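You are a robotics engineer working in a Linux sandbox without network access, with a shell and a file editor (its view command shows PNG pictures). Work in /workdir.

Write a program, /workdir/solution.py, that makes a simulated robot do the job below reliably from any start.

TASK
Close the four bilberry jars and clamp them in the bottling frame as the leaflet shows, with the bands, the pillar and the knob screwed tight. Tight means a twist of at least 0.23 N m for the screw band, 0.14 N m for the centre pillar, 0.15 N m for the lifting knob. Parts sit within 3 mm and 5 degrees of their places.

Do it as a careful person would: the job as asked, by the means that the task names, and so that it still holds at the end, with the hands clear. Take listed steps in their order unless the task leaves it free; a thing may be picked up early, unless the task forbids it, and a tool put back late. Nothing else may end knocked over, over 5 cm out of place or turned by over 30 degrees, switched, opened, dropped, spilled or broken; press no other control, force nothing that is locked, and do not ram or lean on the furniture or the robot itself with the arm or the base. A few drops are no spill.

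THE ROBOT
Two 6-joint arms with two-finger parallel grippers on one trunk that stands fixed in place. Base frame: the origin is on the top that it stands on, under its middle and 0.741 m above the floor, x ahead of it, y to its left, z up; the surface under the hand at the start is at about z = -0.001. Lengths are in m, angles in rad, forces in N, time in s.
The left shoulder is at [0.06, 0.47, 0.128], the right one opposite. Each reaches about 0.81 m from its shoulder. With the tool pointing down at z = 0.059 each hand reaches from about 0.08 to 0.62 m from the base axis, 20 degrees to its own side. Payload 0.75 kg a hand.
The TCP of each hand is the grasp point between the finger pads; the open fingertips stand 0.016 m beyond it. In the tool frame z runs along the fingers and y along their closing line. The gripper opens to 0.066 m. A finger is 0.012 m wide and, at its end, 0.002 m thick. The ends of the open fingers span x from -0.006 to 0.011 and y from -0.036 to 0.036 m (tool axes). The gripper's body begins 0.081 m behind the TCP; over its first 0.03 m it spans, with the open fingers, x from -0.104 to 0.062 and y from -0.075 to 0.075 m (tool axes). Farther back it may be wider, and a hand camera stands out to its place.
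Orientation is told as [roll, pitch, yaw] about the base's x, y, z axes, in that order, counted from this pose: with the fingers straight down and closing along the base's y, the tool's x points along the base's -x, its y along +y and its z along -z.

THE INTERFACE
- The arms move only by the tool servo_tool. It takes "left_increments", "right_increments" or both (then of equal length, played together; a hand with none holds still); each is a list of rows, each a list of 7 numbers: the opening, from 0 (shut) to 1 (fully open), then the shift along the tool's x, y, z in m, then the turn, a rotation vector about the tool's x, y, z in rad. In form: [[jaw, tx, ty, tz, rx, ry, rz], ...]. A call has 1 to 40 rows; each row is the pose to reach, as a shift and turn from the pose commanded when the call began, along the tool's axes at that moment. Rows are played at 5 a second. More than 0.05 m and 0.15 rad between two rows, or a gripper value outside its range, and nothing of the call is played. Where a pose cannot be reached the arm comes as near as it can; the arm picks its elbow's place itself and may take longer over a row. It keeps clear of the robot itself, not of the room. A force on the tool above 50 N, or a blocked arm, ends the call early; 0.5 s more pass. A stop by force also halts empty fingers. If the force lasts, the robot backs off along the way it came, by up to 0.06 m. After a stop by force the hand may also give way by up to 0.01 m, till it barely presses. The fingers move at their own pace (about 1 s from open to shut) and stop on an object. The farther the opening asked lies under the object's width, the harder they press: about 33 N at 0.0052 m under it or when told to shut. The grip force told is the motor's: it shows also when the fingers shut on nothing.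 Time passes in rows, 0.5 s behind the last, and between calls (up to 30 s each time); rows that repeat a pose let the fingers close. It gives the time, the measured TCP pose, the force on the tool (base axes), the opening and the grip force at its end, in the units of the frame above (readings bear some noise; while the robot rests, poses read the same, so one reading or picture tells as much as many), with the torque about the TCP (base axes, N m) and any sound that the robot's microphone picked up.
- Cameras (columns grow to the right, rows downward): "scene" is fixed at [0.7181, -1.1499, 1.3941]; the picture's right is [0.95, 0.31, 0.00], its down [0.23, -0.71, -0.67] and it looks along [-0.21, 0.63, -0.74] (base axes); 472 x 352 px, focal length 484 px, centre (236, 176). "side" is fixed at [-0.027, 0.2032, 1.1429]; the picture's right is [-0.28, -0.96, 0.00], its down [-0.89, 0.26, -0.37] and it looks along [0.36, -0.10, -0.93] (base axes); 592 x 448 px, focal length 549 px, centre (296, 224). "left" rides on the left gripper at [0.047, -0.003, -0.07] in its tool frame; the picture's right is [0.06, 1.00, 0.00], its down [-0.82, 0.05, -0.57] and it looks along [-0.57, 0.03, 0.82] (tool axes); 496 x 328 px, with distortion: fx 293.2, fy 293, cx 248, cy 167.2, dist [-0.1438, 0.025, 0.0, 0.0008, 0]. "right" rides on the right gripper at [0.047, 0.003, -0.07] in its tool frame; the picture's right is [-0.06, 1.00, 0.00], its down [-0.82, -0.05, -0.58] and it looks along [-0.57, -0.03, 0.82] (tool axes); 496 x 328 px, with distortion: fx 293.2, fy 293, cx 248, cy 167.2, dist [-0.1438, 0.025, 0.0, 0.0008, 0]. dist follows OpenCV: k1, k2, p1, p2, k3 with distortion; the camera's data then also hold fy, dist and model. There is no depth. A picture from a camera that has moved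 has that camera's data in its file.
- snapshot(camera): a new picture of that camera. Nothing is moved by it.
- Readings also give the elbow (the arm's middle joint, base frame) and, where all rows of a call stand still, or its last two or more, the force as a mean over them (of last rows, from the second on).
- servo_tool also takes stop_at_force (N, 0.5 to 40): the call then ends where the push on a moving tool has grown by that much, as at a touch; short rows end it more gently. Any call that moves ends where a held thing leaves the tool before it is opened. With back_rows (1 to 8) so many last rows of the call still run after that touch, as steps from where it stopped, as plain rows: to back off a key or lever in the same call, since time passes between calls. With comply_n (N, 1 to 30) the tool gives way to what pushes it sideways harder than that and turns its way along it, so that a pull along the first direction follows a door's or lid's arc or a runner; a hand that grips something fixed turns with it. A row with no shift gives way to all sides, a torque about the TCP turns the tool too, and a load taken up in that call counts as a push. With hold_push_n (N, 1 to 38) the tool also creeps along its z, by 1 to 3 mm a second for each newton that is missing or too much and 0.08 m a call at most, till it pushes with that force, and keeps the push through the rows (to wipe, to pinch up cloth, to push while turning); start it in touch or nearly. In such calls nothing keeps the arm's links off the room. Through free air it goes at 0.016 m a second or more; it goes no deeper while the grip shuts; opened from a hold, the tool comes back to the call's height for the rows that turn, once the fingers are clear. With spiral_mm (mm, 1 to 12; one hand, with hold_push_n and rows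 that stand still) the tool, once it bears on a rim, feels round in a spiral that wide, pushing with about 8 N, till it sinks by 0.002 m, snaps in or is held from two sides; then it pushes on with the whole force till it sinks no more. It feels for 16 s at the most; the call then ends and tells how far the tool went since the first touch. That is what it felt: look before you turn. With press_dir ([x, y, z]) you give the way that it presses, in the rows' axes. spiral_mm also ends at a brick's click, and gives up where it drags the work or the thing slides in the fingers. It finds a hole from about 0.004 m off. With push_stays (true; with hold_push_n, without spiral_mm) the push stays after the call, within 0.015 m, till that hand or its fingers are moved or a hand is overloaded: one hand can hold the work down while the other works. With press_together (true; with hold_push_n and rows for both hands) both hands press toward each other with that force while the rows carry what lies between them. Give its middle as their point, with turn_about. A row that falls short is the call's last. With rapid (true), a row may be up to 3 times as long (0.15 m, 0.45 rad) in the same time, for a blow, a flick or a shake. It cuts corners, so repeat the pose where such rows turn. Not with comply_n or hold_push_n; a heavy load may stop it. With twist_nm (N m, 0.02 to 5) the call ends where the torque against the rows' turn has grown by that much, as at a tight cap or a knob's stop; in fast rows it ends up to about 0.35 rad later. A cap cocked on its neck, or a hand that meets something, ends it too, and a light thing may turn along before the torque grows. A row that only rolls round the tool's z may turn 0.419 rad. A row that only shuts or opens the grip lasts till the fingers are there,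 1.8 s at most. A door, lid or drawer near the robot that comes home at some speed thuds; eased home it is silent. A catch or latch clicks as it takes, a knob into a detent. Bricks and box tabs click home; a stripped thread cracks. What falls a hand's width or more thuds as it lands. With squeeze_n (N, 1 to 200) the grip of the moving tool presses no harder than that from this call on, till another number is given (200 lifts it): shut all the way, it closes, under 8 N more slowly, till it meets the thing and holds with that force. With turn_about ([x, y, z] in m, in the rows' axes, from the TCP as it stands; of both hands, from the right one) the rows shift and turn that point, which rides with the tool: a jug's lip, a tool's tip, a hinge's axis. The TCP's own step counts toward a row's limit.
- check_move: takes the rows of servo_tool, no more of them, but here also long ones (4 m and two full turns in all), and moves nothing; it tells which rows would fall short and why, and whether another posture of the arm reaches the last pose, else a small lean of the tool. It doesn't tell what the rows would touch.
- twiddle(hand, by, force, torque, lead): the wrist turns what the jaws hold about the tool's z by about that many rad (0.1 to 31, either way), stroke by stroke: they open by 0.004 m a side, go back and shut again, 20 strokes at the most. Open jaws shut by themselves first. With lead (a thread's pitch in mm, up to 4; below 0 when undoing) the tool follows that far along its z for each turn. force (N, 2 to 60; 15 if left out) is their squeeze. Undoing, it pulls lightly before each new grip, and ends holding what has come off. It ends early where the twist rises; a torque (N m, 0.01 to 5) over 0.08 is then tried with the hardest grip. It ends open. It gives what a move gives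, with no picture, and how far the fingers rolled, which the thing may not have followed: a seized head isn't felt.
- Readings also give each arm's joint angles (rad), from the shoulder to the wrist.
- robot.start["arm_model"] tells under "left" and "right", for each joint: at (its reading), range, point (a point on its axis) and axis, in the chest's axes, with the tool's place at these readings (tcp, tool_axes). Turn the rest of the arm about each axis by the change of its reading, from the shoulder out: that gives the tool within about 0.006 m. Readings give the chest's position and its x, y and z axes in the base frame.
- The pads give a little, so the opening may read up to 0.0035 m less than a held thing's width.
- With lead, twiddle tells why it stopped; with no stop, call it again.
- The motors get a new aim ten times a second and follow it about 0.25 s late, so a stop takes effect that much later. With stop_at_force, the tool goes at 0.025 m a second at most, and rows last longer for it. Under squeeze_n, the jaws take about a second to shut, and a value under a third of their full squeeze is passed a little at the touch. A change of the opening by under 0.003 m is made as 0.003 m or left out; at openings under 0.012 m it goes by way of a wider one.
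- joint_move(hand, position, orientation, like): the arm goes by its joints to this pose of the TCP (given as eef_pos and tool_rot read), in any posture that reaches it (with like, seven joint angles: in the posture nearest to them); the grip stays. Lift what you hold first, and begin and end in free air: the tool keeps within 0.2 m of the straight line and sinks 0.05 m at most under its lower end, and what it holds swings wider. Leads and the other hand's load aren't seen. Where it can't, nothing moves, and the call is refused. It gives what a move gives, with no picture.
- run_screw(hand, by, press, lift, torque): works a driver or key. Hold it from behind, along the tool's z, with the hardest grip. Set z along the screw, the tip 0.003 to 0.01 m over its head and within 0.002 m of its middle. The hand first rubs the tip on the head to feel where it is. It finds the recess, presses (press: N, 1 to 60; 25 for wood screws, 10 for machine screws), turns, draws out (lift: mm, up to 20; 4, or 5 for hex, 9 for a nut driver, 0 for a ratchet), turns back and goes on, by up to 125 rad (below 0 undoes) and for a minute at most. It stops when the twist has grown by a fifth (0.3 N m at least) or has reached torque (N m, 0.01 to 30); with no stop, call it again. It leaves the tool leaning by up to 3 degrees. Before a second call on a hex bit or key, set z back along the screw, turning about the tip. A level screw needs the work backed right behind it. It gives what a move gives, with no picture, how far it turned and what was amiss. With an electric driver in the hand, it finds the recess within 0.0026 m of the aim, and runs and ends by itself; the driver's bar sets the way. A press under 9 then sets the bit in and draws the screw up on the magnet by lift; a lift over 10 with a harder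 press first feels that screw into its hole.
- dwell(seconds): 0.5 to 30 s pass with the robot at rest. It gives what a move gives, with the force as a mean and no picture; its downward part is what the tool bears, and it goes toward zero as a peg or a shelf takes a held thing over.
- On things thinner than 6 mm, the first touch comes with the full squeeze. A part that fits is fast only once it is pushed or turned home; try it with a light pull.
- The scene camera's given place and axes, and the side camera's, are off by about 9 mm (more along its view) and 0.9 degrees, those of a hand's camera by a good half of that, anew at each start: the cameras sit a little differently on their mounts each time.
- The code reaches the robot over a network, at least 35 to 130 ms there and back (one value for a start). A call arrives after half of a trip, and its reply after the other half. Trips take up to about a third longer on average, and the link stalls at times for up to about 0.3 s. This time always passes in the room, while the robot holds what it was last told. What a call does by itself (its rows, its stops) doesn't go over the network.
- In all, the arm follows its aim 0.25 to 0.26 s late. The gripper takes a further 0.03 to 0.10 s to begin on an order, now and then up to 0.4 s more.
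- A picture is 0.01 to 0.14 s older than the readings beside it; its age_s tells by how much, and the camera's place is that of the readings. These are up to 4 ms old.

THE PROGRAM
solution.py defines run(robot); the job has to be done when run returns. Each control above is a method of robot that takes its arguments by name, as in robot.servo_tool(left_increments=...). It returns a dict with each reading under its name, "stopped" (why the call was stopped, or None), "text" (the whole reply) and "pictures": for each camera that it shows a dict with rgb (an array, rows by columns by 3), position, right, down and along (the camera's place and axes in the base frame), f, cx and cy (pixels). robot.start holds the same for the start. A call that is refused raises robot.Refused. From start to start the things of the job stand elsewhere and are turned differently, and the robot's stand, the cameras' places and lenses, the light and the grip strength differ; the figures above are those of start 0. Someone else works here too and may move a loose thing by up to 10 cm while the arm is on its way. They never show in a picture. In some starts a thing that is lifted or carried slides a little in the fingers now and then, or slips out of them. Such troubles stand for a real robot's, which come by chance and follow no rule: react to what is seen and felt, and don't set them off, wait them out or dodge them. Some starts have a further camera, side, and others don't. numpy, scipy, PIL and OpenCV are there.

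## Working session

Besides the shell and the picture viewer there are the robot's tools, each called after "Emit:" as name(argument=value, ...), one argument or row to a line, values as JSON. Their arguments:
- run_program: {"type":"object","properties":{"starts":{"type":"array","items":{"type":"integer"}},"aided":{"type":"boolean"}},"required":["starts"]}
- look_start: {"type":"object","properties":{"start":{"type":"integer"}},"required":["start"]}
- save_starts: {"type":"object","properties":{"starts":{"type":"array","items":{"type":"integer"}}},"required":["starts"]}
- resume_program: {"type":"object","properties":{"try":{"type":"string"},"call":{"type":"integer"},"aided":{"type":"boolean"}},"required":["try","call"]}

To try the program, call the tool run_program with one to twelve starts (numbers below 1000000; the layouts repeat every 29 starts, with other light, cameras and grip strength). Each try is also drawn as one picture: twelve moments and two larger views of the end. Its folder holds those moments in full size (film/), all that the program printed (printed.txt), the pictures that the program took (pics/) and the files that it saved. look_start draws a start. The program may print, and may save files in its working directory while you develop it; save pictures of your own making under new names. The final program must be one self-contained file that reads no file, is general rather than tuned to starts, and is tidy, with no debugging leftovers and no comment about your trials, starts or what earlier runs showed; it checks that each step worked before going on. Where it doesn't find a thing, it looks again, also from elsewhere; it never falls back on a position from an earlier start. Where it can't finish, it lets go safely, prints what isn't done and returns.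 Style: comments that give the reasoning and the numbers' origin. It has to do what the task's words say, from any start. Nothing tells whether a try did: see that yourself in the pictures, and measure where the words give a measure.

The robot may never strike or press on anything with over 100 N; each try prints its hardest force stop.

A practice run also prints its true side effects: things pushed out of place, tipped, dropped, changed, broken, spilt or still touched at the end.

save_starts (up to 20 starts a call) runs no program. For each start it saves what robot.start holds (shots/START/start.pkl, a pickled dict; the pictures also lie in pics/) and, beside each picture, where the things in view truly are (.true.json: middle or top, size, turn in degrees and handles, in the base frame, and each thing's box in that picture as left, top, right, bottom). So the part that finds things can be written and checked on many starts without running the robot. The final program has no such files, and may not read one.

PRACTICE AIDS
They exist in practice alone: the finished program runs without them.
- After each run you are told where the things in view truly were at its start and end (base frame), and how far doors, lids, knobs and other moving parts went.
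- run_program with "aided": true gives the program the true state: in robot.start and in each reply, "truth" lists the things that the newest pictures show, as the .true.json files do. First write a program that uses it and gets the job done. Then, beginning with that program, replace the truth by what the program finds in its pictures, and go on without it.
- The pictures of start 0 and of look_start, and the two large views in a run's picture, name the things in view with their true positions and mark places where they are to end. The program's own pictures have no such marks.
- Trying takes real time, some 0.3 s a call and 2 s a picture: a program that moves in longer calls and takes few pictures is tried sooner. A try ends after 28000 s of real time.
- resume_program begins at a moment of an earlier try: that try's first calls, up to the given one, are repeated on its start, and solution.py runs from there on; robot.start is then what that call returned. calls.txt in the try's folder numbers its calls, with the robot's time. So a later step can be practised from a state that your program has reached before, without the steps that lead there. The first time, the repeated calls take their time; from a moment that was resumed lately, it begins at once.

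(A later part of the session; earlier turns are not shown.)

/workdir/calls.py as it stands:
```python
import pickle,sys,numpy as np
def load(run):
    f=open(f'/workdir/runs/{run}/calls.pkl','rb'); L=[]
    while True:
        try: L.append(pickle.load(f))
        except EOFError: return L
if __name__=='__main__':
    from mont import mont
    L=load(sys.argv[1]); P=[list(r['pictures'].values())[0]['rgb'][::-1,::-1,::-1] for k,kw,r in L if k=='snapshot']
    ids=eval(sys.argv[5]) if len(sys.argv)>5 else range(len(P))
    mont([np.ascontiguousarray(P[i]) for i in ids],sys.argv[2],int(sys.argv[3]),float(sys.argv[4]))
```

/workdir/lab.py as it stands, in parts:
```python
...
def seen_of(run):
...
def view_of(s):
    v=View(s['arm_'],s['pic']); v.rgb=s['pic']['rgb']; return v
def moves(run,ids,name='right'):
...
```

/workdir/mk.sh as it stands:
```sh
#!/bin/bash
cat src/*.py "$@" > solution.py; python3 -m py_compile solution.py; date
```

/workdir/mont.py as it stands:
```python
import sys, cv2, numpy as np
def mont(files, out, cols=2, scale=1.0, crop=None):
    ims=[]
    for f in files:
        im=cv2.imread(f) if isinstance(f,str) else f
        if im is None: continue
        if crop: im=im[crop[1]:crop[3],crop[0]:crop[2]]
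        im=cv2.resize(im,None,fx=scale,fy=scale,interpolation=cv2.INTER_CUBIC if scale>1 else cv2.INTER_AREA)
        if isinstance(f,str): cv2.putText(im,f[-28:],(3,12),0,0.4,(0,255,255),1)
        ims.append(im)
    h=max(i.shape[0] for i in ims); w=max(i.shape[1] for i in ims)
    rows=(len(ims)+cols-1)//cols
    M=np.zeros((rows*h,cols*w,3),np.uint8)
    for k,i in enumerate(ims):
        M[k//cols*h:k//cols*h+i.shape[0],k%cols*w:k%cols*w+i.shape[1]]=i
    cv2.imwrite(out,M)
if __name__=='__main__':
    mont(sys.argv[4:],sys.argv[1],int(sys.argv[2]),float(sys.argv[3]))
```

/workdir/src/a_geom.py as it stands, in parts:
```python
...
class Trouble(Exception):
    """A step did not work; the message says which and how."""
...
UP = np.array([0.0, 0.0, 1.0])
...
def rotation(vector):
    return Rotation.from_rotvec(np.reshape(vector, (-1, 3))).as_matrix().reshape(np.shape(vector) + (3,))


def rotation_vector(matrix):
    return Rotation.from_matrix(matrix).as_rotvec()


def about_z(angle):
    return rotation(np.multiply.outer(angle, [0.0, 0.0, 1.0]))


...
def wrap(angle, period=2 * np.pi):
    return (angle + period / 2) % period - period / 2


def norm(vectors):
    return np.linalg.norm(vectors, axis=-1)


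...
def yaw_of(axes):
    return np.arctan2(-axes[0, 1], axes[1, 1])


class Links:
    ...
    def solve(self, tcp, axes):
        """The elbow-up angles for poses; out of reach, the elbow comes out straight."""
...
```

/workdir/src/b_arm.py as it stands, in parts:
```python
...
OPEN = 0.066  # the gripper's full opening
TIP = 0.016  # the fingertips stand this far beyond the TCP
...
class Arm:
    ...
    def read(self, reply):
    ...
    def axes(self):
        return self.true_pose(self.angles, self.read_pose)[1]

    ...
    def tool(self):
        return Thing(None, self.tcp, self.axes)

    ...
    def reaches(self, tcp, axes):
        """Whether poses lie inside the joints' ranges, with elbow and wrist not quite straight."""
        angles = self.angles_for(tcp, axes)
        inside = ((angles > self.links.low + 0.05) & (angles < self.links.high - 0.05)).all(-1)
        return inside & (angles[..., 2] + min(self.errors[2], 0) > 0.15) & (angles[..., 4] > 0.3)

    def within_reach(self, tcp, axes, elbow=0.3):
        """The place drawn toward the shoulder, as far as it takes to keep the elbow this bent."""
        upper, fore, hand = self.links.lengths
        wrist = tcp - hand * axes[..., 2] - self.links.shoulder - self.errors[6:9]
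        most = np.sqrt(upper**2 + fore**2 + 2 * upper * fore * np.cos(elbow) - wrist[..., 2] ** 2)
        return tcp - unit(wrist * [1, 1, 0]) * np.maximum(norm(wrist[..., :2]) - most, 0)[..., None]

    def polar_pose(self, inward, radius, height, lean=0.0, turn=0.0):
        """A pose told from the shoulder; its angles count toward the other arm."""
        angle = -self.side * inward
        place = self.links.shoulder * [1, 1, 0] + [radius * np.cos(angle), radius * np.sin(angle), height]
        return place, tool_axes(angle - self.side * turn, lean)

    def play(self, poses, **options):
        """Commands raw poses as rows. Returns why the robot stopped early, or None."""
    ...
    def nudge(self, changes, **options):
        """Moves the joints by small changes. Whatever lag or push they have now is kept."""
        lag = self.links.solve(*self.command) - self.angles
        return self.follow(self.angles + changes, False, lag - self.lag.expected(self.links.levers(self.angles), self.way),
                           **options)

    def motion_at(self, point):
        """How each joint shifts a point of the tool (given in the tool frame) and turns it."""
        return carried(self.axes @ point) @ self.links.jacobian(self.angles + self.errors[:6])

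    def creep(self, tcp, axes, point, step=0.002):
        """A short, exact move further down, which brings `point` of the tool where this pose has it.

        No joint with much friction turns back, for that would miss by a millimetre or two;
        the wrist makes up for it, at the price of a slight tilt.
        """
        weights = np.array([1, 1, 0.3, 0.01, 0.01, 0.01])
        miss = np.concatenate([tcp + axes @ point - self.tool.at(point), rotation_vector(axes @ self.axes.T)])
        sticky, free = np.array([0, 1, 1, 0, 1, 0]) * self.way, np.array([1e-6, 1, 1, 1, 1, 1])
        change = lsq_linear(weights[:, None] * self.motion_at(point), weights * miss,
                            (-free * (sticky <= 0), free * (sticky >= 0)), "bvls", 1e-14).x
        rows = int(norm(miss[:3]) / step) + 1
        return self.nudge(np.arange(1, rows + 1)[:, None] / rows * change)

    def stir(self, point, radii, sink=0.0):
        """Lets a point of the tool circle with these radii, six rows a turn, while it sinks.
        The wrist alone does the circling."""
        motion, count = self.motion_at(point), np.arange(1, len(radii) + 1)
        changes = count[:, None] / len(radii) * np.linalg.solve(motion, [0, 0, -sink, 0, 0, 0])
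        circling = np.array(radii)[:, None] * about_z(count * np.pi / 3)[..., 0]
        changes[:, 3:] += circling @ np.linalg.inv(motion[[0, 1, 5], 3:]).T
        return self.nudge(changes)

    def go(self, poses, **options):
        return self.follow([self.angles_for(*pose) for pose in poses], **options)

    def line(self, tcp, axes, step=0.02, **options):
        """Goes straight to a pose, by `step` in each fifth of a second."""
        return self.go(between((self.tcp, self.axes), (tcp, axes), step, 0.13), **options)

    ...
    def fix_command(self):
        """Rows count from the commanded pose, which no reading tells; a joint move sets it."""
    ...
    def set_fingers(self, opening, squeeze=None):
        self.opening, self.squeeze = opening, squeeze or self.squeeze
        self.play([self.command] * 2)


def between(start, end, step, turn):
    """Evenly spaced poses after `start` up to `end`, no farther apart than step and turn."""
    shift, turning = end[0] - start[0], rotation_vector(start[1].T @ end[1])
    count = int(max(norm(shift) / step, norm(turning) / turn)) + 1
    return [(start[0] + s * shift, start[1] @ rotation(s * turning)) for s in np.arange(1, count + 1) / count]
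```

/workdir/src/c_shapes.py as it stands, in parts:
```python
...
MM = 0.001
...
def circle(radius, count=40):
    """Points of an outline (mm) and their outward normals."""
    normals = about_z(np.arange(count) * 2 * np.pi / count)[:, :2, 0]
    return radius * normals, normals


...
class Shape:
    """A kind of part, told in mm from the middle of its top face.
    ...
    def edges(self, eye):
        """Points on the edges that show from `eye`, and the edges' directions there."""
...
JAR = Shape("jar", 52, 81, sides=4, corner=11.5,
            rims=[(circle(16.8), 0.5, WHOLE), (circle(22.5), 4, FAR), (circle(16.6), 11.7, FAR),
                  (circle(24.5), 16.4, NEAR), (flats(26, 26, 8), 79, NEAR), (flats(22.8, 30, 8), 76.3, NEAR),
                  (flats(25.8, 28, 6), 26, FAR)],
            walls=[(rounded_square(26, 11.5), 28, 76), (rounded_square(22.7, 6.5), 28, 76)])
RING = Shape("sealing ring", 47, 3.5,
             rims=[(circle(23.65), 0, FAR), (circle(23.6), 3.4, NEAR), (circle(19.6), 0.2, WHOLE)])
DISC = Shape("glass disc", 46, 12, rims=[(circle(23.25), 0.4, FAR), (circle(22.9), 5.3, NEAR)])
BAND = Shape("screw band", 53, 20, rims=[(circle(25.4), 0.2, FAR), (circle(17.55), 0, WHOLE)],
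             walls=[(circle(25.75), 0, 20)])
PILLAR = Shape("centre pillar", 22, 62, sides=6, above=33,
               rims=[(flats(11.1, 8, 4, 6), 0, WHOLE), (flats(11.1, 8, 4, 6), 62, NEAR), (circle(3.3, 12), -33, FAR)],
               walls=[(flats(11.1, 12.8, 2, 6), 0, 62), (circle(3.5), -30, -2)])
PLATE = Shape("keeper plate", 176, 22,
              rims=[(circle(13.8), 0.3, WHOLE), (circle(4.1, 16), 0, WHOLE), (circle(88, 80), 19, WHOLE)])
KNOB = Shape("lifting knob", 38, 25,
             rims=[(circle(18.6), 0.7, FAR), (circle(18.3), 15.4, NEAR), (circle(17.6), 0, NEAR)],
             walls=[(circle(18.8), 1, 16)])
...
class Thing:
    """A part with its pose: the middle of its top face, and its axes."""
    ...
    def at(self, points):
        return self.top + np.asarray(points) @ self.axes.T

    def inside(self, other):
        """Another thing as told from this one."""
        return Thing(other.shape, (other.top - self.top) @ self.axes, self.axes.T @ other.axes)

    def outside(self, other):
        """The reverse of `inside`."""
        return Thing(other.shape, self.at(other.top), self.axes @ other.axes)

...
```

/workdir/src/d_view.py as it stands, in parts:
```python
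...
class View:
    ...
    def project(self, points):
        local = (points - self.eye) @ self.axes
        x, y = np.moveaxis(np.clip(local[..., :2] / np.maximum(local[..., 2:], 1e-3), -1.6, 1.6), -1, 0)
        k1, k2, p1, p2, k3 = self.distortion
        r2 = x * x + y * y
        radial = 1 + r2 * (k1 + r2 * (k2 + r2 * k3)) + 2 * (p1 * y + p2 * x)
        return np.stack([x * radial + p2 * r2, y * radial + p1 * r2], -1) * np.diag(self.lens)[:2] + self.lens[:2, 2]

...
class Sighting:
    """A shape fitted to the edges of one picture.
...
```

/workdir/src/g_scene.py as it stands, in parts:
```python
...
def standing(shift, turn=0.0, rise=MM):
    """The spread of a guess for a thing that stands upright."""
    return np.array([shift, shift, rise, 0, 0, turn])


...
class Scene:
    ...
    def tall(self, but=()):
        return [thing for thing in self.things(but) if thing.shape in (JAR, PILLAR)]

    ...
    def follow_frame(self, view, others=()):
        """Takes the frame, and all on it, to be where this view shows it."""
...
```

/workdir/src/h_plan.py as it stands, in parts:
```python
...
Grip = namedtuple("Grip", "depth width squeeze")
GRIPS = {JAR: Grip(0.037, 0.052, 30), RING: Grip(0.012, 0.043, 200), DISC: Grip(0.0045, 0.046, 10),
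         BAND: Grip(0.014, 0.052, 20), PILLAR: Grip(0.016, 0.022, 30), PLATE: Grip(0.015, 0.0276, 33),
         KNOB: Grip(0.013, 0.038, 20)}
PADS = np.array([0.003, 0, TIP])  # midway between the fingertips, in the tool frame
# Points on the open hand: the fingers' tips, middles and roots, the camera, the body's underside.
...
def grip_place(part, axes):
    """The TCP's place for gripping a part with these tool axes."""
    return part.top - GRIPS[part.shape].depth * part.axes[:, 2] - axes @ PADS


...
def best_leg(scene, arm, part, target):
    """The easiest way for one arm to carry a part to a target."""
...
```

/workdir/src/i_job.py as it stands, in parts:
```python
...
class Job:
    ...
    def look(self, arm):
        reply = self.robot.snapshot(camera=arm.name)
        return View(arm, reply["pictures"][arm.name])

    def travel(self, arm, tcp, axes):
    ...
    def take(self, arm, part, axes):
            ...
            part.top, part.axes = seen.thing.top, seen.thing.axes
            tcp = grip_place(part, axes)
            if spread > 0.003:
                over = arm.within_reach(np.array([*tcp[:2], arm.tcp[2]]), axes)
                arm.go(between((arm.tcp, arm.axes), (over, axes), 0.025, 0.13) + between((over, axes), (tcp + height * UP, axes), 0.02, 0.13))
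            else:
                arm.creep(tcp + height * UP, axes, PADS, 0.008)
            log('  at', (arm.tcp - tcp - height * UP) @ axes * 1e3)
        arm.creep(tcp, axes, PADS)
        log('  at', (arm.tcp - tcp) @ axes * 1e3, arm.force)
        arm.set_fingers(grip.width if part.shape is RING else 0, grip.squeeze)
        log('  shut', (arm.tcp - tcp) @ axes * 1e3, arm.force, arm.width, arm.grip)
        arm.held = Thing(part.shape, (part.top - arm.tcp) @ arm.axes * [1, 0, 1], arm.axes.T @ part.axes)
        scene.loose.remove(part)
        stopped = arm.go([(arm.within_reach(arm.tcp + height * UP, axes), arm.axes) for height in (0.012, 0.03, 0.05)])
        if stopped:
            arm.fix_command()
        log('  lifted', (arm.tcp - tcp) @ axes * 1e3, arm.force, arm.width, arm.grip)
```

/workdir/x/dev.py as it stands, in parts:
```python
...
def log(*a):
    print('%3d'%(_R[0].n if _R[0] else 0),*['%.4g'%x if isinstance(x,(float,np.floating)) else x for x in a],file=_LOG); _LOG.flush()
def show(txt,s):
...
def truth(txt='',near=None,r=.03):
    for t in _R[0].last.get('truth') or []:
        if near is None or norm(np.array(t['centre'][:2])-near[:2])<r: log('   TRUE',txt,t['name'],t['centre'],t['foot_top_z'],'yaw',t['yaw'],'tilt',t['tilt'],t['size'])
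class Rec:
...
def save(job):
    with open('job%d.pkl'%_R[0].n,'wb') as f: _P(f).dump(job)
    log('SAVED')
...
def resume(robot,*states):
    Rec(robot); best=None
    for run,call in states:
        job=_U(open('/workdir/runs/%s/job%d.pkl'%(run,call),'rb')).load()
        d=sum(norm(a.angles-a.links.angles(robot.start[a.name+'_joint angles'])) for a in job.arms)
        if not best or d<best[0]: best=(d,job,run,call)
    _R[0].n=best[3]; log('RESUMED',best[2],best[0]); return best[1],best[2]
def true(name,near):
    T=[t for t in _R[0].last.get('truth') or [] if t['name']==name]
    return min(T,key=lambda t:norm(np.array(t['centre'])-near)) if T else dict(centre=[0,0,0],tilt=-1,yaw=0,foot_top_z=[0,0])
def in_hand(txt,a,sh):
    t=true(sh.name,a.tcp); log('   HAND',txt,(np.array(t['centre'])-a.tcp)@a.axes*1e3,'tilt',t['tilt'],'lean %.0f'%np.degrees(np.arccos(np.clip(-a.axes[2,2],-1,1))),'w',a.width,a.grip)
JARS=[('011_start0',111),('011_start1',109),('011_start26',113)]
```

```bash
cd /workdir && cat > /tmp/a.py <<'E'
from lab import *
ims=[]
for run in ('011_start0','011_start1','011_start26'):
    S=[s for s in seen_of(run) if s['shape']=='jar' and s['txt'] in('set',)]
    for s in S[:2]:
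        v=view_of(s); t=Thing(JAR,s['top'],s['axes']); c=v.project(t.top-.006*UP); k=500/(.064*293/norm(t.top-v.eye)); M=np.array([[-k,0,250+k*c[0]],[0,-k,250+k*c[1]]])
        im=cv2.warpAffine(np.ascontiguousarray(v.rgb[...,::-1]),M,(500,500),flags=cv2.INTER_CUBIC)
        P,_=JAR.edges((v.eye-t.top)@t.axes)
        for p in v.project(t.at(P[P[:,2]>-.02][::3])): cv2.circle(im,tuple(int(x) for x in np.round(16*(M@np.r_[p,1]))),20,(0,255,0),-1,cv2.LINE_AA,4)
        ims.append(im)
mont(ims,'/tmp/m.png',3)
E
python3 - < /tmp/a.py
```

```text
(no output)
```

View /tmp/m.png

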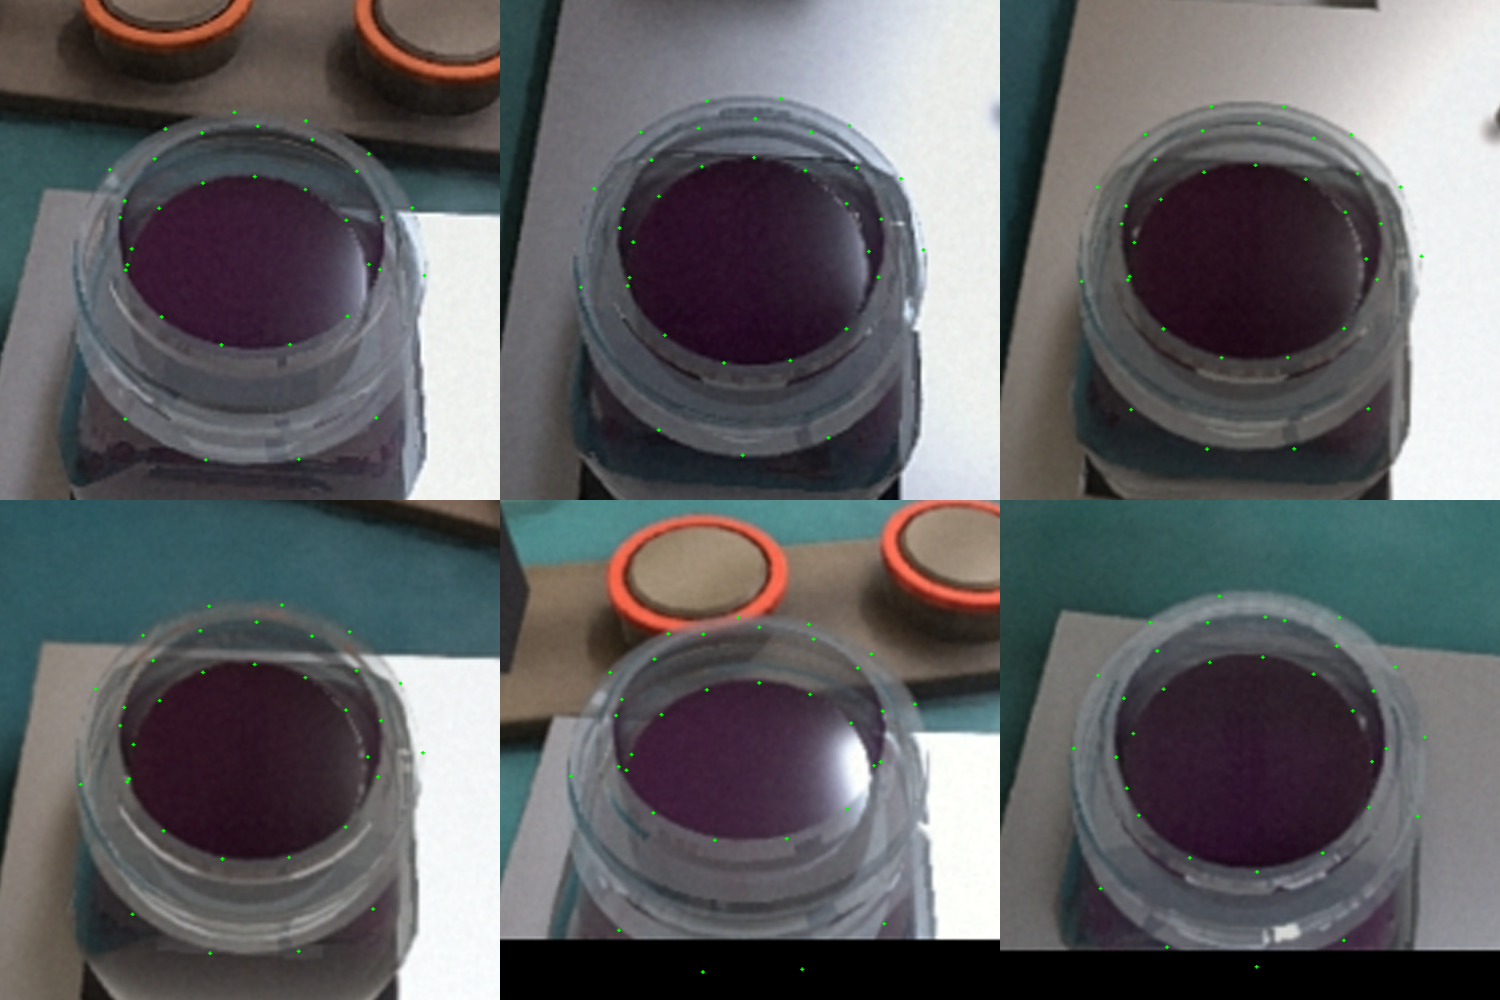

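```bash
cd /workdir && python3 - <<'E'
s=open('src/b_arm.py').read()
i=s.index("    def creep("); j=s.index("    def stir(")
s=s[:i]+'''    def creep(self, tcp, axes, point, step=0.002):
        """A short, exact move, which brings `point` of the tool where this pose has it.

        If it can be helped, no joint with much friction turns back, for that would miss by a
        millimetre or two; the wrist makes up for it, at the price of a slight tilt.
        """
        weights = np.array([1, 1, 0.5, 0.012, 0.012, 0.012])
        miss = np.concatenate([tcp + axes @ point - self.tool.at(point), rotation_vector(axes @ self.axes.T)])
        sticky, free = np.array([0, 1, 1, 0, 1, 0]) * self.way, np.array([1e-6, 1, 1, 1, 1, 1])
        onward = lsq_linear(weights[:, None] * self.motion_at(point), weights * miss,
                            (-free * (sticky <= 0), free * (sticky >= 0)), "bvls", 1e-14)
        change = onward.x if norm(onward.fun) < MM else np.linalg.solve(self.motion_at(point), miss)
        rows = int(norm(miss[:3]) / step) + 1
        return self.nudge(np.arange(1, rows + 1)[:, None] / rows * change)

    def settle(self, tcp, axes, point, within=0.0005):
        """Creeps, three times at most, till the point is that near to its place."""
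        for _ in range(3):
            self.creep(tcp, axes, point)
            if norm((tcp + axes @ point - self.tool.at(point)) * [1, 1, 0.3]) < within:
                break

'''+s[j:]
open('src/b_arm.py','w').write(s)
s=open('src/h_plan.py').read()
s=s.replace("RING: Grip(0.012, 0.043, 200)","RING: Grip(0.013, 0.045, 200)")
s=s.replace("    return part.top - GRIPS[part.shape].depth * part.axes[:, 2] - axes @ PADS\n","""    touch = TOUCH[part.shape]
    return part.top - touch * part.axes[:, 2] - axes @ (PADS - (GRIPS[part.shape].depth - touch) * UP)
""")
s=s.replace("PADS = np","TOUCH = {JAR: 0.037, RING: 0.002, DISC: 0.0025, BAND: 0.008, PILLAR: 0.008, PLATE: 0.008, KNOB: 0.007}\nPADS = np",1)
s=s.replace("DISC: Grip(0.0045, 0.046, 10)","DISC: Grip(0.007, 0.046, 15)")
open('src/h_plan.py','w').write(s)
s=open('src/i_job.py').read()
i=s.index("        arm.creep(tcp, axes, PADS)\n")
s=s[:i]+'''        arm.creep(tcp + MM * UP, axes, PADS)
        log('  at', (arm.tcp - tcp) @ axes * 1e3, arm.force)
        arm.set_fingers(grip.width if part.shape is RING else 0, grip.squeeze)
        log('  shut', (arm.tcp - tcp) @ axes * 1e3, arm.force, arm.width, arm.grip)
        arm.held = Thing(part.shape, (part.top - arm.tcp) @ arm.axes * [1, 0, 1], arm.axes.T @ part.axes)
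        scene.loose.remove(part)
        stopped = arm.go([(arm.within_reach(arm.tcp + height * MM * UP, axes), arm.axes)
                          for height in (1, 3, 6, 9, 12, 18, 26, 36, 50)])
        if stopped:
            arm.fix_command()
        log('  lifted', (arm.tcp - tcp) @ axes * 1e3, arm.force, arm.width, arm.grip)


'''
open('src/i_job.py','w').write(s)
E
cat > x/e6.py <<'E'
# rise of the top over the one below, depth of entry
FIT={JAR:(.081,.025),RING:(.0,.0035),DISC:(.005,.007),BAND:(.002+.006,.010),PILLAR:(.062+.008,.004),PLATE:(.022,.033),KNOB:(.025+.006,.004)}
MOUTH=Shape('jar',52,81,rims=JAR.rims[:4])
def seat_of(below,shape): return Thing(shape,below.top+FIT[shape][0]*UP,about_z(yaw_of(below.axes)))
def put(job,leg,below,release=True):
    S=job.scene; a=leg.arm; sh=a.held.shape; entry=FIT[sh][1]; Y=about_z(yaw_of(leg.put))
    st=job.travel(a,grip_place(seat_of(below,sh),leg.put)+(entry+.03)*UP-Y[:,0]*.07,leg.put)
    v=job.look(a); in_hand('carried',a,sh)
    s=Sighting(v,a.tool.outside(a.held),[.002,.0005,.001,.005,.04,.005] if sh not in (RING,DISC) else [.002,.0005,.003,.05,.12,0],axes=v.tool); show('held',s); a.held=a.tool.inside(s.thing)
    if s.support<.5: raise Trouble('slip')
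    S.follow_frame(v,[s.thing])
    if below.shape.rims:
        q=Sighting(v,Thing(MOUTH,below.top) if below.shape is JAR else below,standing(.001),[s.thing]); show('target',q); below.top=q.thing.top
    T=seat_of(below,sh)
    for share in (1,.5,0):
        R=leg.put; R=rotation(share*np.cross((R@a.held.axes)[:,2],UP))@R
        if sh is JAR: R=about_z(wrap(yaw_of(S.frame.axes)-yaw_of(R@a.held.axes),np.pi/2))@R
        if a.reaches(T.top+(entry+.01)*UP-R@a.held.top,R): break
    def pose(rise): return T.top+rise*UP-R@a.held.top,R
    def where(txt):
        h=a.tool.outside(a.held); d=h.at([0,0,-sh.height])-T.at([0,0,-sh.height]); log('  ',txt,d@Y*1e3,'tilt',(h.axes[:2,2]*1e3).round(),'F',(a.force@Y).round(),a.width,a.grip); return d[2]
    foot=a.held.at([0,0,-sh.height]); dz=min(.004,entry+.001)
    over=a.within_reach(*pose(entry+.025)),R
    a.go(between((a.tcp,a.axes),over,.025,.13)+between(over,pose(entry+.009),.005,.13)); where('near')
    if sh is RING:
        tips=(R@(np.array([[-.001,0,TIP],[.009,0,TIP]])-foot).T)[2].min(); h=max(entry-.001,-tips+.0005)
        a.settle(*pose(h+.002),foot); a.creep(*pose(h),foot); where('low %.1f'%(h*1e3))
    else:
        a.creep(*pose(entry+.004),foot); a.settle(*pose(entry+.0015),foot); where('creep')
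        a.creep(*pose(entry-dz),foot); z=where('try')
        for r in (.0015,.003):
            if z>entry-dz+.0015: a.stir(foot,list(np.linspace(r/3,r,18))+[r/2,0],.001); z=where('stir')
        if z>.001: a.stir(foot,[.0005]*(3+int(entry/.004))+[0],z+.001); where('down')
    if not release: return T,pose,where
    a.set_fingers(min(a.width+.008,OPEN)); where('open')
    a.line(a.within_reach(a.tcp+(GRIPS[sh].depth+.012)*UP,a.axes),a.axes); a.opening=OPEN;  a.line(a.within_reach(a.tcp+.015*UP-.025*Y[:,0],a.axes),a.axes)
    v=job.look(a); s=Sighting(v,seat_of(below,sh),[.0015,.0015,.002,.04,.04,.02],S.tall() if sh is JAR else []); show('set',s)
    t=true(sh.name,T.top); log('   RESULT',(np.array(t['centre'])-true(JAR.name,T.top)['centre'])@Y*1e3,t['tilt'],t['foot_top_z'])
    S.fitted.append(s.thing); return s.thing
def stage(job,sh,tops,release=True):
    S=job.scene; todo=list(range(len(tops)))
    while todo:
        P=[t for t in S.loose if t.shape is sh]
        if not P: break
        L=[[min((best_leg(S,a,p,seat_of(tops[g],sh)) for a in job.arms),key=lambda l:l.cost) for g in todo] for p in P]
        pm=min(itertools.permutations(range(len(todo)),len(P)),key=lambda pm:sum(min(L[i][j].cost,1e3) for i,j in enumerate(pm)))
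        i,j=(max if sh is JAR else min)(enumerate(pm),key=lambda e:L[e[0]][e[1]].cost); leg=L[i][j]
        log('=====',sh.name,leg.arm.name,'lean',np.arccos(np.clip(-leg.take[2,2],-1,1)),'cost',leg.cost)
        try:
            job.take(leg.arm,P[i],leg.take); tops[todo[j]]=put(job,leg,tops[todo[j]]); todo.pop(j)
        except Trouble as e:
            log('TROUBLE',e)
            if P[i] in S.loose: S.loose.remove(P[i])
        save(job)
E
cat > x/r.py <<'E'
def run(robot):
    job,name=resume(robot,*JARS); S=job.scene
    stage(job,RING,job.tops)
E
cat > lg <<'E'
#!/bin/bash
# lg RUN [include-regex] [exclude-regex]
grep -E "${2:-.}" runs/$1*/log.txt -h | grep -vE "${3:-  at |SEE.*take}" | sed 's/  */ /g; s/\[ /[/g; s/ \]/]/g; s/sealing //; s/bottling //' | cut -c1-${W:-150}
E
chmod +x lg; ./mk.sh x/dev.py x/e6.py x/r.py
```

```text
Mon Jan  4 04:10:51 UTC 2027
```

Emit:
resume_program(
  try="011_start0",
  call=111,
  aided=true,
)

```text
start 0: the program ran to its end; ended at 320 s after 77 calls; force stops 0; side effects: none; picture: runs/022_start0/film.png
truly, at the start (base frame, m): bottling frame middle [0.336, 0.044, 0.022], turned -77.0 degrees; bilberry jar middle [0.097, 0.101, 0.039], turned -65.0 degrees; sealing ring middle [0.311, -0.131, 0.025], turned -82.0 degrees; glass disc middle [0.398, -0.201, 0.005], turned -79.0 degrees; bilberry jar middle [0.37, 0.318, 0.039], turned 172.0 degrees; sealing ring middle [0.384, -0.12, 0.025], turned -82.0 degrees; glass disc middle [0.136, -0.07, 0.005], turned -42.0 degrees; bilberry jar middle [0.463, 0.28, 0.039], turned -136.0 degrees; sealing ring middle [0.458, -0.109, 0.025], turned -82.0 degrees; glass disc middle [0.35, -0.382, 0.005], turned -72.0 degrees; bilberry jar middle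 [0.172, 0.299, 0.039], turned -47.0 degrees; sealing ring middle [0.531, -0.099, 0.025], turned -82.0 degrees; glass disc middle [0.551, -0.341, 0.005], turned -145.0 degrees; keeper plate middle [0.283, 0.486, 0.01], turned 81.0 degrees; screw band middle [0.438, -0.327, 0.009], turned 119.0 degrees; screw band middle [0.172, -0.173, 0.009], turned -28.0 degrees
truly, at the end (base frame, m): bottling frame middle [0.336, 0.041, 0.022], turned -77.0 degrees; bilberry jar middle [0.378, 0.109, 0.046], turned -167.0 degrees; sealing ring middle [0.401, 0.001, 0.087], turned -80.0 degrees; glass disc middle [0.398, -0.201, 0.005], turned -79.0 degrees; bilberry jar middle [0.295, -0.026, 0.046], turned 103.0 degrees; sealing ring middle [0.294, -0.026, 0.086], turned 9.0 degrees; glass disc middle [0.136, -0.07, 0.005], turned -42.0 degrees; bilberry jar middle [0.269, 0.083, 0.046], turned 103.0 degrees; sealing ring middle [0.22, 0.12, 0.02], turned 61.0 degrees; glass disc middle [0.35, -0.382, 0.005], turned -72.0 degrees; bilberry jar middle [0.404, 0.0, 0.046], turned -77.0 degrees; sealing ring middle [0.378, 0.109, 0.086], turned -35.0 degrees; glass disc middle [0.551, -0.341, 0.005], turned -145.0 degrees; keeper plate middle [0.283, 0.486, 0.01], turned 81.0 degrees; screw band middle [0.438, -0.327, 0.009], turned 119.0 degrees; screw band middle [0.172, -0.173, 0.009], turned -28.0 degrees
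```

```bash
cd /workdir && ./lg 022
```

```text
111 RESUMED 011_start0 0.003464
111 ===== ring right lean 0 cost 15.29
119 shut [0.43 -0.9 0.04] [-0.2 0.3 2.5] 0.0449 0
120 lifted [1.34 -0.81 -46.13] [-1.5 -0.8 -5.4] 0.0449 0.1
122 HAND carried [4.8 -1.74 4.] tilt 0 lean 0 w 0.0449 0.5
122 SEE 3 held ring sup 0.82 seen 0.88 d [-0.55 -0.2 0.42] [-2.3 -16.56 0.]
122 SEE 4 frame frame sup 0.97 seen 0.28 d [1.32 0.03 -1.18] [0.27 1.1 0.34]
122 SEE 5 target jar sup 0.79 seen 0.74 d [-0.75 0.19 -0.65] [0. 0. 0.]
123 near [0.68 2.28 13.26] tilt [-3. -0.] F [2. -2. 3.] 0.0449 0.1
127 low 9.7 [-0.46 0.23 10.49] tilt [1. -1.] F [4. -4. 6.] 0.0452 0.3
128 open [-0.12 0.76 10.1] tilt [2. 1.] F [2. -2. 3.] 0.0531 0.1
131 SEE 6 set ring sup 0.90 seen 1.00 d [-1.27 -0.28 1.27] [-9.69 4.66 -0.18]
131 RESULT [-101.21 -277.25 86.] 0 [0.084, 0.088]
131 SAVED
131 ===== ring right lean 0.1 cost 20.77
138 shut [0.08 -0.04 0.59] [0.7 0.8 2.3] 0.0449 0
139 lifted [-5.36 1.28 -49.93] [-1.1 -0.3 -4.5] 0.0449 0.1
141 HAND carried [2.05 -2.42 4.13] tilt 0 lean 6 w 0.0449 0.4
141 SEE 9 held ring sup 0.80 seen 0.88 d [-0.69 -0.24 3.33] [-5.68 65.48 0.]
141 SEE 10 frame frame sup 1.00 seen 0.09 d [-0.52 -0.37 -1.23] [-0.6 0.56 1.62]
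141 SEE 11 target jar sup 0.83 seen 0.85 d [0.05 0.02 -0.26] [0. 0. 0.]
142 near [-1.44 1.36 22.34] tilt [-9. -9.] F [9. 8. 4.] 0.0449 0
146 low 8.3 [0.31 0.32 7.6] tilt [-15. -13.] F [14. 14. 5.] 0.0452 0.3
147 open [0.38 0.2 7.7] tilt [-15. -12.] F [6. 5. -0.] 0.0531 0.1
150 SEE 12 set ring sup 0.90 seen 1.00 d [1.43 1.58 -0.77] [43.29 -65.66 -8.2]
150 RESULT [387.6 -102.82 87.] 5 [0.083, 0.092]
150 SAVED
150 ===== ring right lean 0.2 cost 21.24
157 shut [0.32 -0.37 1.42] [1.2 1.4 2.8] 0.0449 0
158 lifted [-11.33 0.71 -48.65] [-1.1 -1. -5.1] 0.0449 0.1
160 HAND carried [5.24 -1.41 3.45] tilt 0 lean 11 w 0.0449 0.1
160 SEE 15 held ring sup 0.80 seen 0.88 d [0.05 -0.21 1.82] [6.08 -5.5 0.]
160 SEE 16 frame frame sup 0.96 seen 0.11 d [-0.92 0.43 -0.99] [0.6 0.82 0.38]
160 SEE 17 target jar sup 0.77 seen 0.55 d [-0.6 -0.07 0.1] [0. 0. 0.]
161 near [1.56 1.82 24.69] tilt [-9. -19.] F [10. -8. 4.] 0.0449 0.6
165 low 10.6 [1.41 2. 12.66] tilt [-12. -14.] F [9. -8. 3.] 0.0449 0.2
166 open [1.26 2.24 12.39] tilt [-13. -12.] F [10. -7. 2.] 0.0531 0.2
169 SEE 18 set ring sup 0.60 seen 1.00 d [0.36 -0.01 4.74] [-6.29 95.1 -0.9]
169 RESULT [58.97 -243.56 20.] 123 [-0.009, 0.048]
169 SAVED
169 ===== ring right lean 0.5 cost 33.4
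176 shut [0.72 -0.94 1.34] [-1.5 -2.3 2.5] 0.0452 0
177 lifted [-22.47 2.34 -40.81] [-1.1 -1. -6.1] 0.0452 0
179 HAND carried [5.68 -2.39 2.43] tilt 5 lean 29 w 0.0452 0.4
179 SEE 21 held ring sup 0.80 seen 0.90 d [2.18 -0.18 1.4] [97.08 -37.05 0.]
179 SEE 22 frame frame sup 0.88 seen 0.09 d [-0.83 -0.61 -0.69] [-0.37 -0.69 -0.85]
179 SEE 23 target jar sup 0.00 seen 0.00 d [0. 0. 0.] [0. 0. 0.]
180 near [1.53 1.17 14.69] tilt [-0. -1.] F [-17. 5. -2.] 0.0452 0
184 low 10.8 [0.64 0.94 13.61] tilt [-1. -13.] F [19. -5. 4.] 0.0452 0.2
185 open [0.45 1.62 13.82] tilt [0. -11.] F [9. -3. 2.] 0.0531 0.1
188 SEE 24 set ring sup 0.99 seen 1.00 d [-1. 0.04 0.73] [-2.16 11.22 2.02]
188 RESULT [203.12 -336.91 86.] 0 [0.084, 0.088]
188 SAVED
```

```bash
cd /workdir && python3 -c "
from lab import *
moves('022_start0',range(140,150));moves('022_start0',range(159,169))
L=load('022_start0')
for i in list(range(142,150))+list(range(159,169)): print(i,[(t['centre'],t['tilt']) for t in L[i-111][2]['truth'] if t['name']=='sealing ring' and (t['centre'][1]>0.02 if i>150 else abs(t['centre'][1])<.02)])"; python3 mont.py /tmp/m.png 3 0.5 runs/022_start0/seen/0{11,12,17,18,23,24}.jpg
```

```text
140 servo_tool [ 1.07  0.8   0.85 -0.13  1.4   0.78]
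142 8 cmd [ -74.  170. -321.  -45.   54.  -75.] dq [ -70.  192. -325.  -46.   65.  -80.] dp [ 50.  -46.8  -3.3] F [12. -0.  4.] 0.0449
143 8 cmd [ -0.  -1.  42. -10. -38.   6.] dq [ -3.  -2.  54.  -6. -50.   5.] dp [ -0.1  -2.6 -14.6] F [18.  0.  6.] 0.0452
144 3 cmd [-0. -4. -0.  7. -1. -3.] dq [ 0. -1.  1.  3.  4. -0.] dp [-0.9  0.8  0. ] F [-8.  1. -3.] 0.0452
145 3 cmd [-0. -4. -0. -2. -5. -0.] dq [ 0.  2. -3. -1. -7.  0.] dp [2.  0.1 0.2] F [15.  1.  2.] 0.0452
146 2 cmd [-0. -3.  4. -2.  0.  1.] dq [-0. -6. 12.  0. -9.  1.] dp [-0.4 -0.1 -0.3] F [19.  1.  5.] 0.0452
147 2 cmd [0. 0. 0. 0. 0. 0.] dq [ 0.  1. -2. -1.  2.  5.] dp [-0.  -0.1  0.1] F [ 8. -0. -0.] 0.0531
148 3 cmd [   2.   37. -100.    2.   82.   -5.] dq [  0.   3. -92.   0.  85.  -8.] dp [-0.  -0.1 25.9] F [-19.   1.  -4.] 0.0531
149 3 cmd [  36. -145.  159.   -6.  -38.   40.] dq [  34. -109.  156.   -5.  -39.   35.] dp [-18.8  18.8  12.5] F [19.  0.  4.] 0.066
159 servo_tool [ 1.11  0.75  0.92  0.08  1.3  -0.79]
161 8 cmd [  87.  241. -438.  -20.  145.  106.] dq [  89.  255. -417.  -18.  132.  108.] dp [ 57.2  44.9 -10.6] F [13. -0.  4.] 0.0449
162 8 cmd [ -0.   0.  39. -12. -34.  -3.] dq [ -0.  -1.  40.  -7. -37.  -9.] dp [ -0.2  -1.5 -12. ] F [14. -0.  4.] 0.0449
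163 2 cmd [-0. -0.  0. -4. -0. 10.] dq [  1.  -0.   0. -12.   0.   9.] dp [-0.1 -1.6 -0.2] F [ 5. -1.  1.] 0.0449
164 2 cmd [-0. -0. -0.  7. -1. -6.] dq [ 1.  0. -0. -0.  0.  1.] dp [0.  0.4 0. ] F [-1. -0. -1.] 0.0449
165 2 cmd [-0.  0.  6.  2. -6. -2.] dq [-0.  1. -2. 14.  1. -9.] dp [0.  2.7 0.2] F [12. -1.  3.] 0.0449
166 2 cmd [0. 0. 0. 0. 0. 0.] dq [ 1.  0.  1. -2.  1.  3.] dp [-0.3  0.1 -0.3] F [12.  0.  2.] 0.0531
167 3 cmd [   6.   30. -123.   -2.  100.   18.] dq [  4.   4. -96.  -4.  89.  18.] dp [-0.4  1.9 27. ] F [-19.  -1.  -6.] 0.0531
168 3 cmd [ -28. -163.  180.    5.  -50.  -29.] dq [ -25. -112.  151.    4.  -39.  -27.] dp [-18.2 -14.3  16.4] F [20.  0.  4.] 0.066
142 [([0.401, 0.0, 0.111], 5)]
143 [([0.403, -0.001, 0.096], 5)]
144 [([0.402, -0.001, 0.096], 8)]
145 [([0.403, 0.0, 0.096], 8)]
146 [([0.403, 0.0, 0.096], 9)]
147 [([0.401, 0.001, 0.087], 5)]
148 [([0.401, 0.001, 0.087], 5)]
149 [([0.401, 0.001, 0.087], 5)]
159 []
160 []
161 [([0.267, 0.084, 0.11], 1)]
162 [([0.268, 0.083, 0.099], 1)]
163 [([0.27, 0.082, 0.098], 1)]
164 [([0.269, 0.082, 0.098], 1)]
165 [([0.267, 0.084, 0.099], 1)]
166 [([0.22, 0.12, 0.02], 123)]
167 [([0.22, 0.12, 0.02], 123)]
168 [([0.22, 0.12, 0.02], 123)]
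```

View /tmp/m.png

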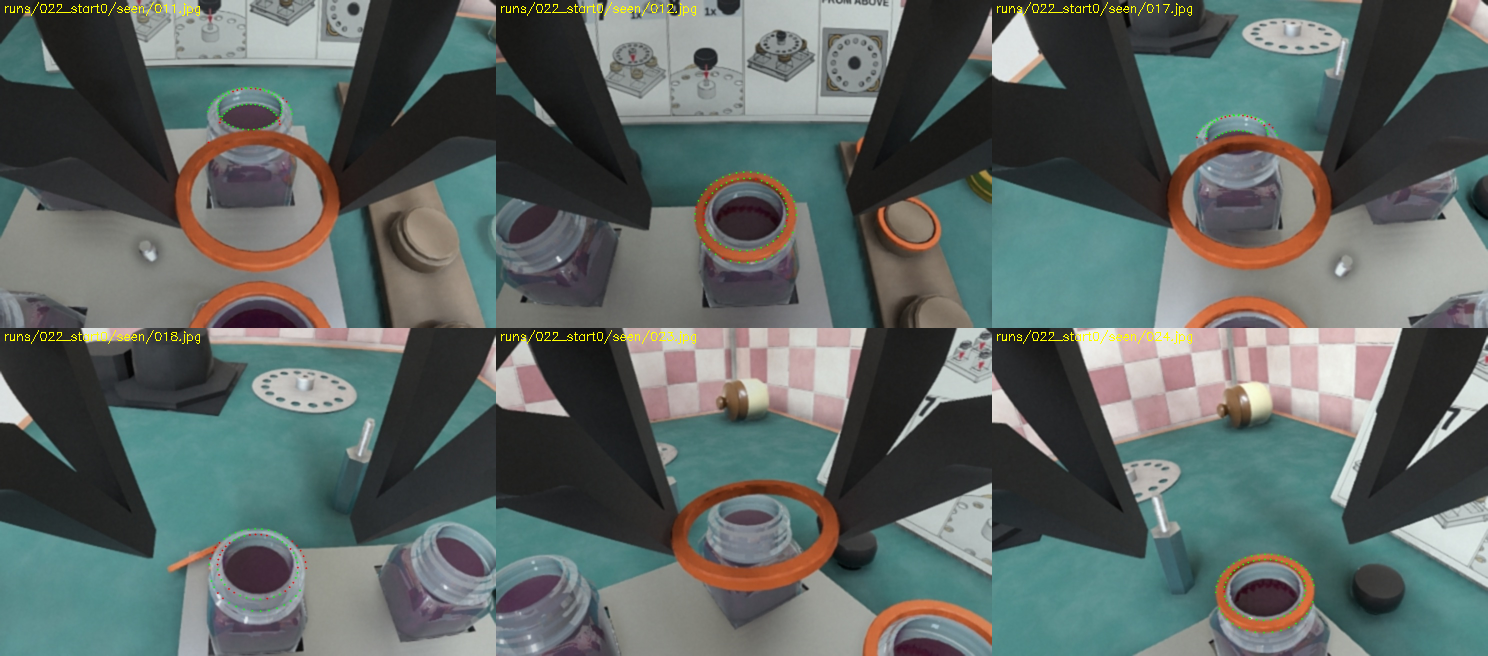

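```bash
cd /workdir
cat > x/r.py <<'E'
def run(robot):
    job,name=resume(robot,*JARS); S=job.scene; a=job.arms[1]
    job.travel(a,*a.polar_pose(.3,.45,.2,.2)); a.line(*a.polar_pose(.3,.45,.17,.2))
    def lag(): return a.links.solve(*a.read_pose)-a.links.solve(*a.command)
    for st,n in [(.025,20),(.05,20),(.1,10),(.2,5),(.5,2),(1,1),(1,8),(0,0)]:
        E=[lag()]
        for k in range(12):
            if n:
                p,R=a.command; sg=(-1)**(k//2); a.play([(p+sg*st*MM*i*R[:,1],R@rotation([-sg*st*MM*i/.2,0,0])) for i in range(1,n+1)])
            else: a.set_fingers(.05+.004*(k%2))
            E.append(lag())
        E=np.array(E)*1e3; log(st,n,'sd of change',np.diff(E,axis=0).std(0).round(1),'q4',E[:,3].round().astype(int))
E
./mk.sh x/dev.py x/e6.py x/r.py
```

```text
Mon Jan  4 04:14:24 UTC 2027
```

Emit:
resume_program(
  try="011_start0",
  call=111,
  aided=true,
)

```text
start 0: the program ran to its end; ended at 423 s after 99 calls; force stops 0; side effects: none; picture: runs/023_start0/film.png
truly, at the start (base frame, m): bottling frame middle [0.336, 0.044, 0.022], turned -77.0 degrees; bilberry jar middle [0.097, 0.101, 0.039], turned -65.0 degrees; sealing ring middle [0.311, -0.131, 0.025], turned -82.0 degrees; glass disc middle [0.398, -0.201, 0.005], turned -79.0 degrees; bilberry jar middle [0.37, 0.318, 0.039], turned 172.0 degrees; sealing ring middle [0.384, -0.12, 0.025], turned -82.0 degrees; glass disc middle [0.136, -0.07, 0.005], turned -42.0 degrees; bilberry jar middle [0.463, 0.28, 0.039], turned -136.0 degrees; sealing ring middle [0.458, -0.109, 0.025], turned -82.0 degrees; glass disc middle [0.35, -0.382, 0.005], turned -72.0 degrees; bilberry jar middle [0.172, 0.299, 0.039], turned -47.0 degrees; sealing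 ring middle [0.531, -0.099, 0.025], turned -82.0 degrees; glass disc middle [0.551, -0.341, 0.005], turned -145.0 degrees; keeper plate middle [0.283, 0.486, 0.01], turned 81.0 degrees; screw band middle [0.438, -0.327, 0.009], turned 119.0 degrees; screw band middle [0.172, -0.173, 0.009], turned -28.0 degrees
truly, at the end (base frame, m): bottling frame middle [0.336, 0.041, 0.022], turned -77.0 degrees; bilberry jar middle [0.378, 0.108, 0.046], turned -167.0 degrees; sealing ring middle [0.311, -0.131, 0.025], turned -82.0 degrees; glass disc middle [0.398, -0.201, 0.005], turned -79.0 degrees; bilberry jar middle [0.294, -0.027, 0.046], turned 103.0 degrees; sealing ring middle [0.384, -0.12, 0.025], turned -82.0 degrees; glass disc middle [0.136, -0.07, 0.005], turned -42.0 degrees; bilberry jar middle [0.269, 0.083, 0.046], turned 103.0 degrees; sealing ring middle [0.458, -0.109, 0.025], turned -82.0 degrees; glass disc middle [0.35, -0.382, 0.005], turned -72.0 degrees; bilberry jar middle [0.404, -0.001, 0.046], turned -76.0 degrees; sealing ring middle [0.531, -0.099, 0.025], turned -82.0 degrees; glass disc middle [0.551, -0.341, 0.005], turned -145.0 degrees; keeper plate middle [0.283, 0.486, 0.01], turned 81.0 degrees; screw band middle [0.438, -0.327, 0.009], turned 119.0 degrees; screw band middle [0.172, -0.173, 0.009], turned -28.0 degrees
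```

```bash
cd /workdir && ./lg 023
```

```text
111 RESUMED 011_start0 0.003464
126 0.025 20 sd of change [0.3 0.4 2.9 3. 1.3 1.] q4 [-5 1 -2 1 4 1 -2 1 4 1 -2 1 4]
138 0.05 20 sd of change [0.7 0.6 0.7 4.5 0.4 2.2] q4 [4 -2 -5 0 4 -2 -5 0 4 -2 -5 0 4]
150 0.1 10 sd of change [1.5 0.5 0.6 5.1 0.3 3.] q4 [4 -1 -5 1 4 -1 -5 0 6 1 -5 0 6]
162 0.2 5 sd of change [0.5 0.2 0.3 5.4 0.3 1.9] q4 [6 0 -5 0 6 1 -5 1 6 1 -5 1 6]
174 0.5 2 sd of change [0.4 0.2 0.2 5.4 0.1 2.2] q4 [6 1 -5 1 6 1 -5 1 6 1 -5 0 6]
186 1 1 sd of change [0.1 0.4 0.4 5.4 0.4 2.1] q4 [6 0 -5 0 6 0 -5 0 6 0 -5 0 6]
198 1 8 sd of change [1.6 0.8 0.8 7.4 2.4 6.1] q4 [6 -7 2 0 4 -4 -4 5 4 -6 -9 4 0]
210 0 0 sd of change [0.1 0. 0. 0. 0. 0.1] q4 [0 0 0 0 0 0 0 0 0 0 0 0 0]
```

```bash
cd /workdir && cat > x/r.py <<'E'
def run(robot):
    job,name=resume(robot,*JARS); S=job.scene; a=job.arms[1]
    job.travel(a,*a.polar_pose(.3,.5,.2,.2)); a.line(*a.polar_pose(.3,.5,.17,.2))
    def q(): return a.links.solve(*a.read_pose)
    for js,st,n in [([3],2,1),([3],6,3),([3],2,12),([0],1,1),([4],2,1),([2],2,1),([1],3,1),([0,1,2,3,4],3,2)]:
        E=[q()]; C=[a.links.solve(*a.command)]
        for k in range(26):
            c=a.links.solve(*a.command); d=np.zeros(6); d[js]=st*MM*(1 if k<13 else -1)
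            a.play([a.links.pose(c+d*i/n) for i in list(range(1,n+1))+[n]]); E.append(q()); C.append(c+d)
        E=np.array(E)*1e3; C=np.array(C)*1e3
        for j in js: log(j,st,n,'dq',np.diff(E[:,j]).round().astype(int),'lag',(C-E)[[0,11,12,13,24,25,26],j].round().astype(int))
E
./mk.sh x/dev.py x/e6.py x/r.py
```

```text
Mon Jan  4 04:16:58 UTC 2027
```

Emit:
resume_program(
  try="011_start0",
  call=111,
)

```text
start 0: the program ran to its end; ended at 479 s after 211 calls; force stops 0; side effects: none; picture: runs/024_start0/film.png
truly, at the start (base frame, m): bottling frame middle [0.336, 0.044, 0.022], turned -77.0 degrees; bilberry jar middle [0.097, 0.101, 0.039], turned -65.0 degrees; sealing ring middle [0.311, -0.131, 0.025], turned -82.0 degrees; glass disc middle [0.398, -0.201, 0.005], turned -79.0 degrees; bilberry jar middle [0.37, 0.318, 0.039], turned 172.0 degrees; sealing ring middle [0.384, -0.12, 0.025], turned -82.0 degrees; glass disc middle [0.136, -0.07, 0.005], turned -42.0 degrees; bilberry jar middle [0.463, 0.28, 0.039], turned -136.0 degrees; sealing ring middle [0.458, -0.109, 0.025], turned -82.0 degrees; glass disc middle [0.35, -0.382, 0.005], turned -72.0 degrees; bilberry jar middle [0.172, 0.299, 0.039], turned -47.0 degrees; sealing ring middle [0.531, -0.099, 0.025], turned -82.0 degrees; glass disc middle [0.551, -0.341, 0.005], turned -145.0 degrees; keeper plate middle [0.283, 0.486, 0.01], turned 81.0 degrees; screw band middle [0.438, -0.327, 0.009], turned 119.0 degrees; screw band middle [0.172, -0.173, 0.009], turned -28.0 degrees
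truly, at the end (base frame, m): bottling frame middle [0.336, 0.041, 0.022], turned -77.0 degrees; bilberry jar middle [0.378, 0.108, 0.046], turned -167.0 degrees; sealing ring middle [0.311, -0.131, 0.025], turned -82.0 degrees; glass disc middle [0.398, -0.201, 0.005], turned -79.0 degrees; bilberry jar middle [0.294, -0.027, 0.046], turned 103.0 degrees; sealing ring middle [0.384, -0.12, 0.025], turned -82.0 degrees; glass disc middle [0.136, -0.07, 0.005], turned -42.0 degrees; bilberry jar middle [0.269, 0.083, 0.046], turned 103.0 degrees; sealing ring middle [0.458, -0.109, 0.025], turned -82.0 degrees; glass disc middle [0.35, -0.382, 0.005], turned -72.0 degrees; bilberry jar middle [0.404, -0.001, 0.046], turned -76.0 degrees; sealing ring middle [0.531, -0.099, 0.025], turned -82.0 degrees; glass disc middle [0.551, -0.341, 0.005], turned -145.0 degrees; keeper plate middle [0.283, 0.486, 0.01], turned 81.0 degrees; screw band middle [0.438, -0.327, 0.009], turned 119.0 degrees; screw band middle [0.172, -0.173, 0.009], turned -28.0 degrees
```

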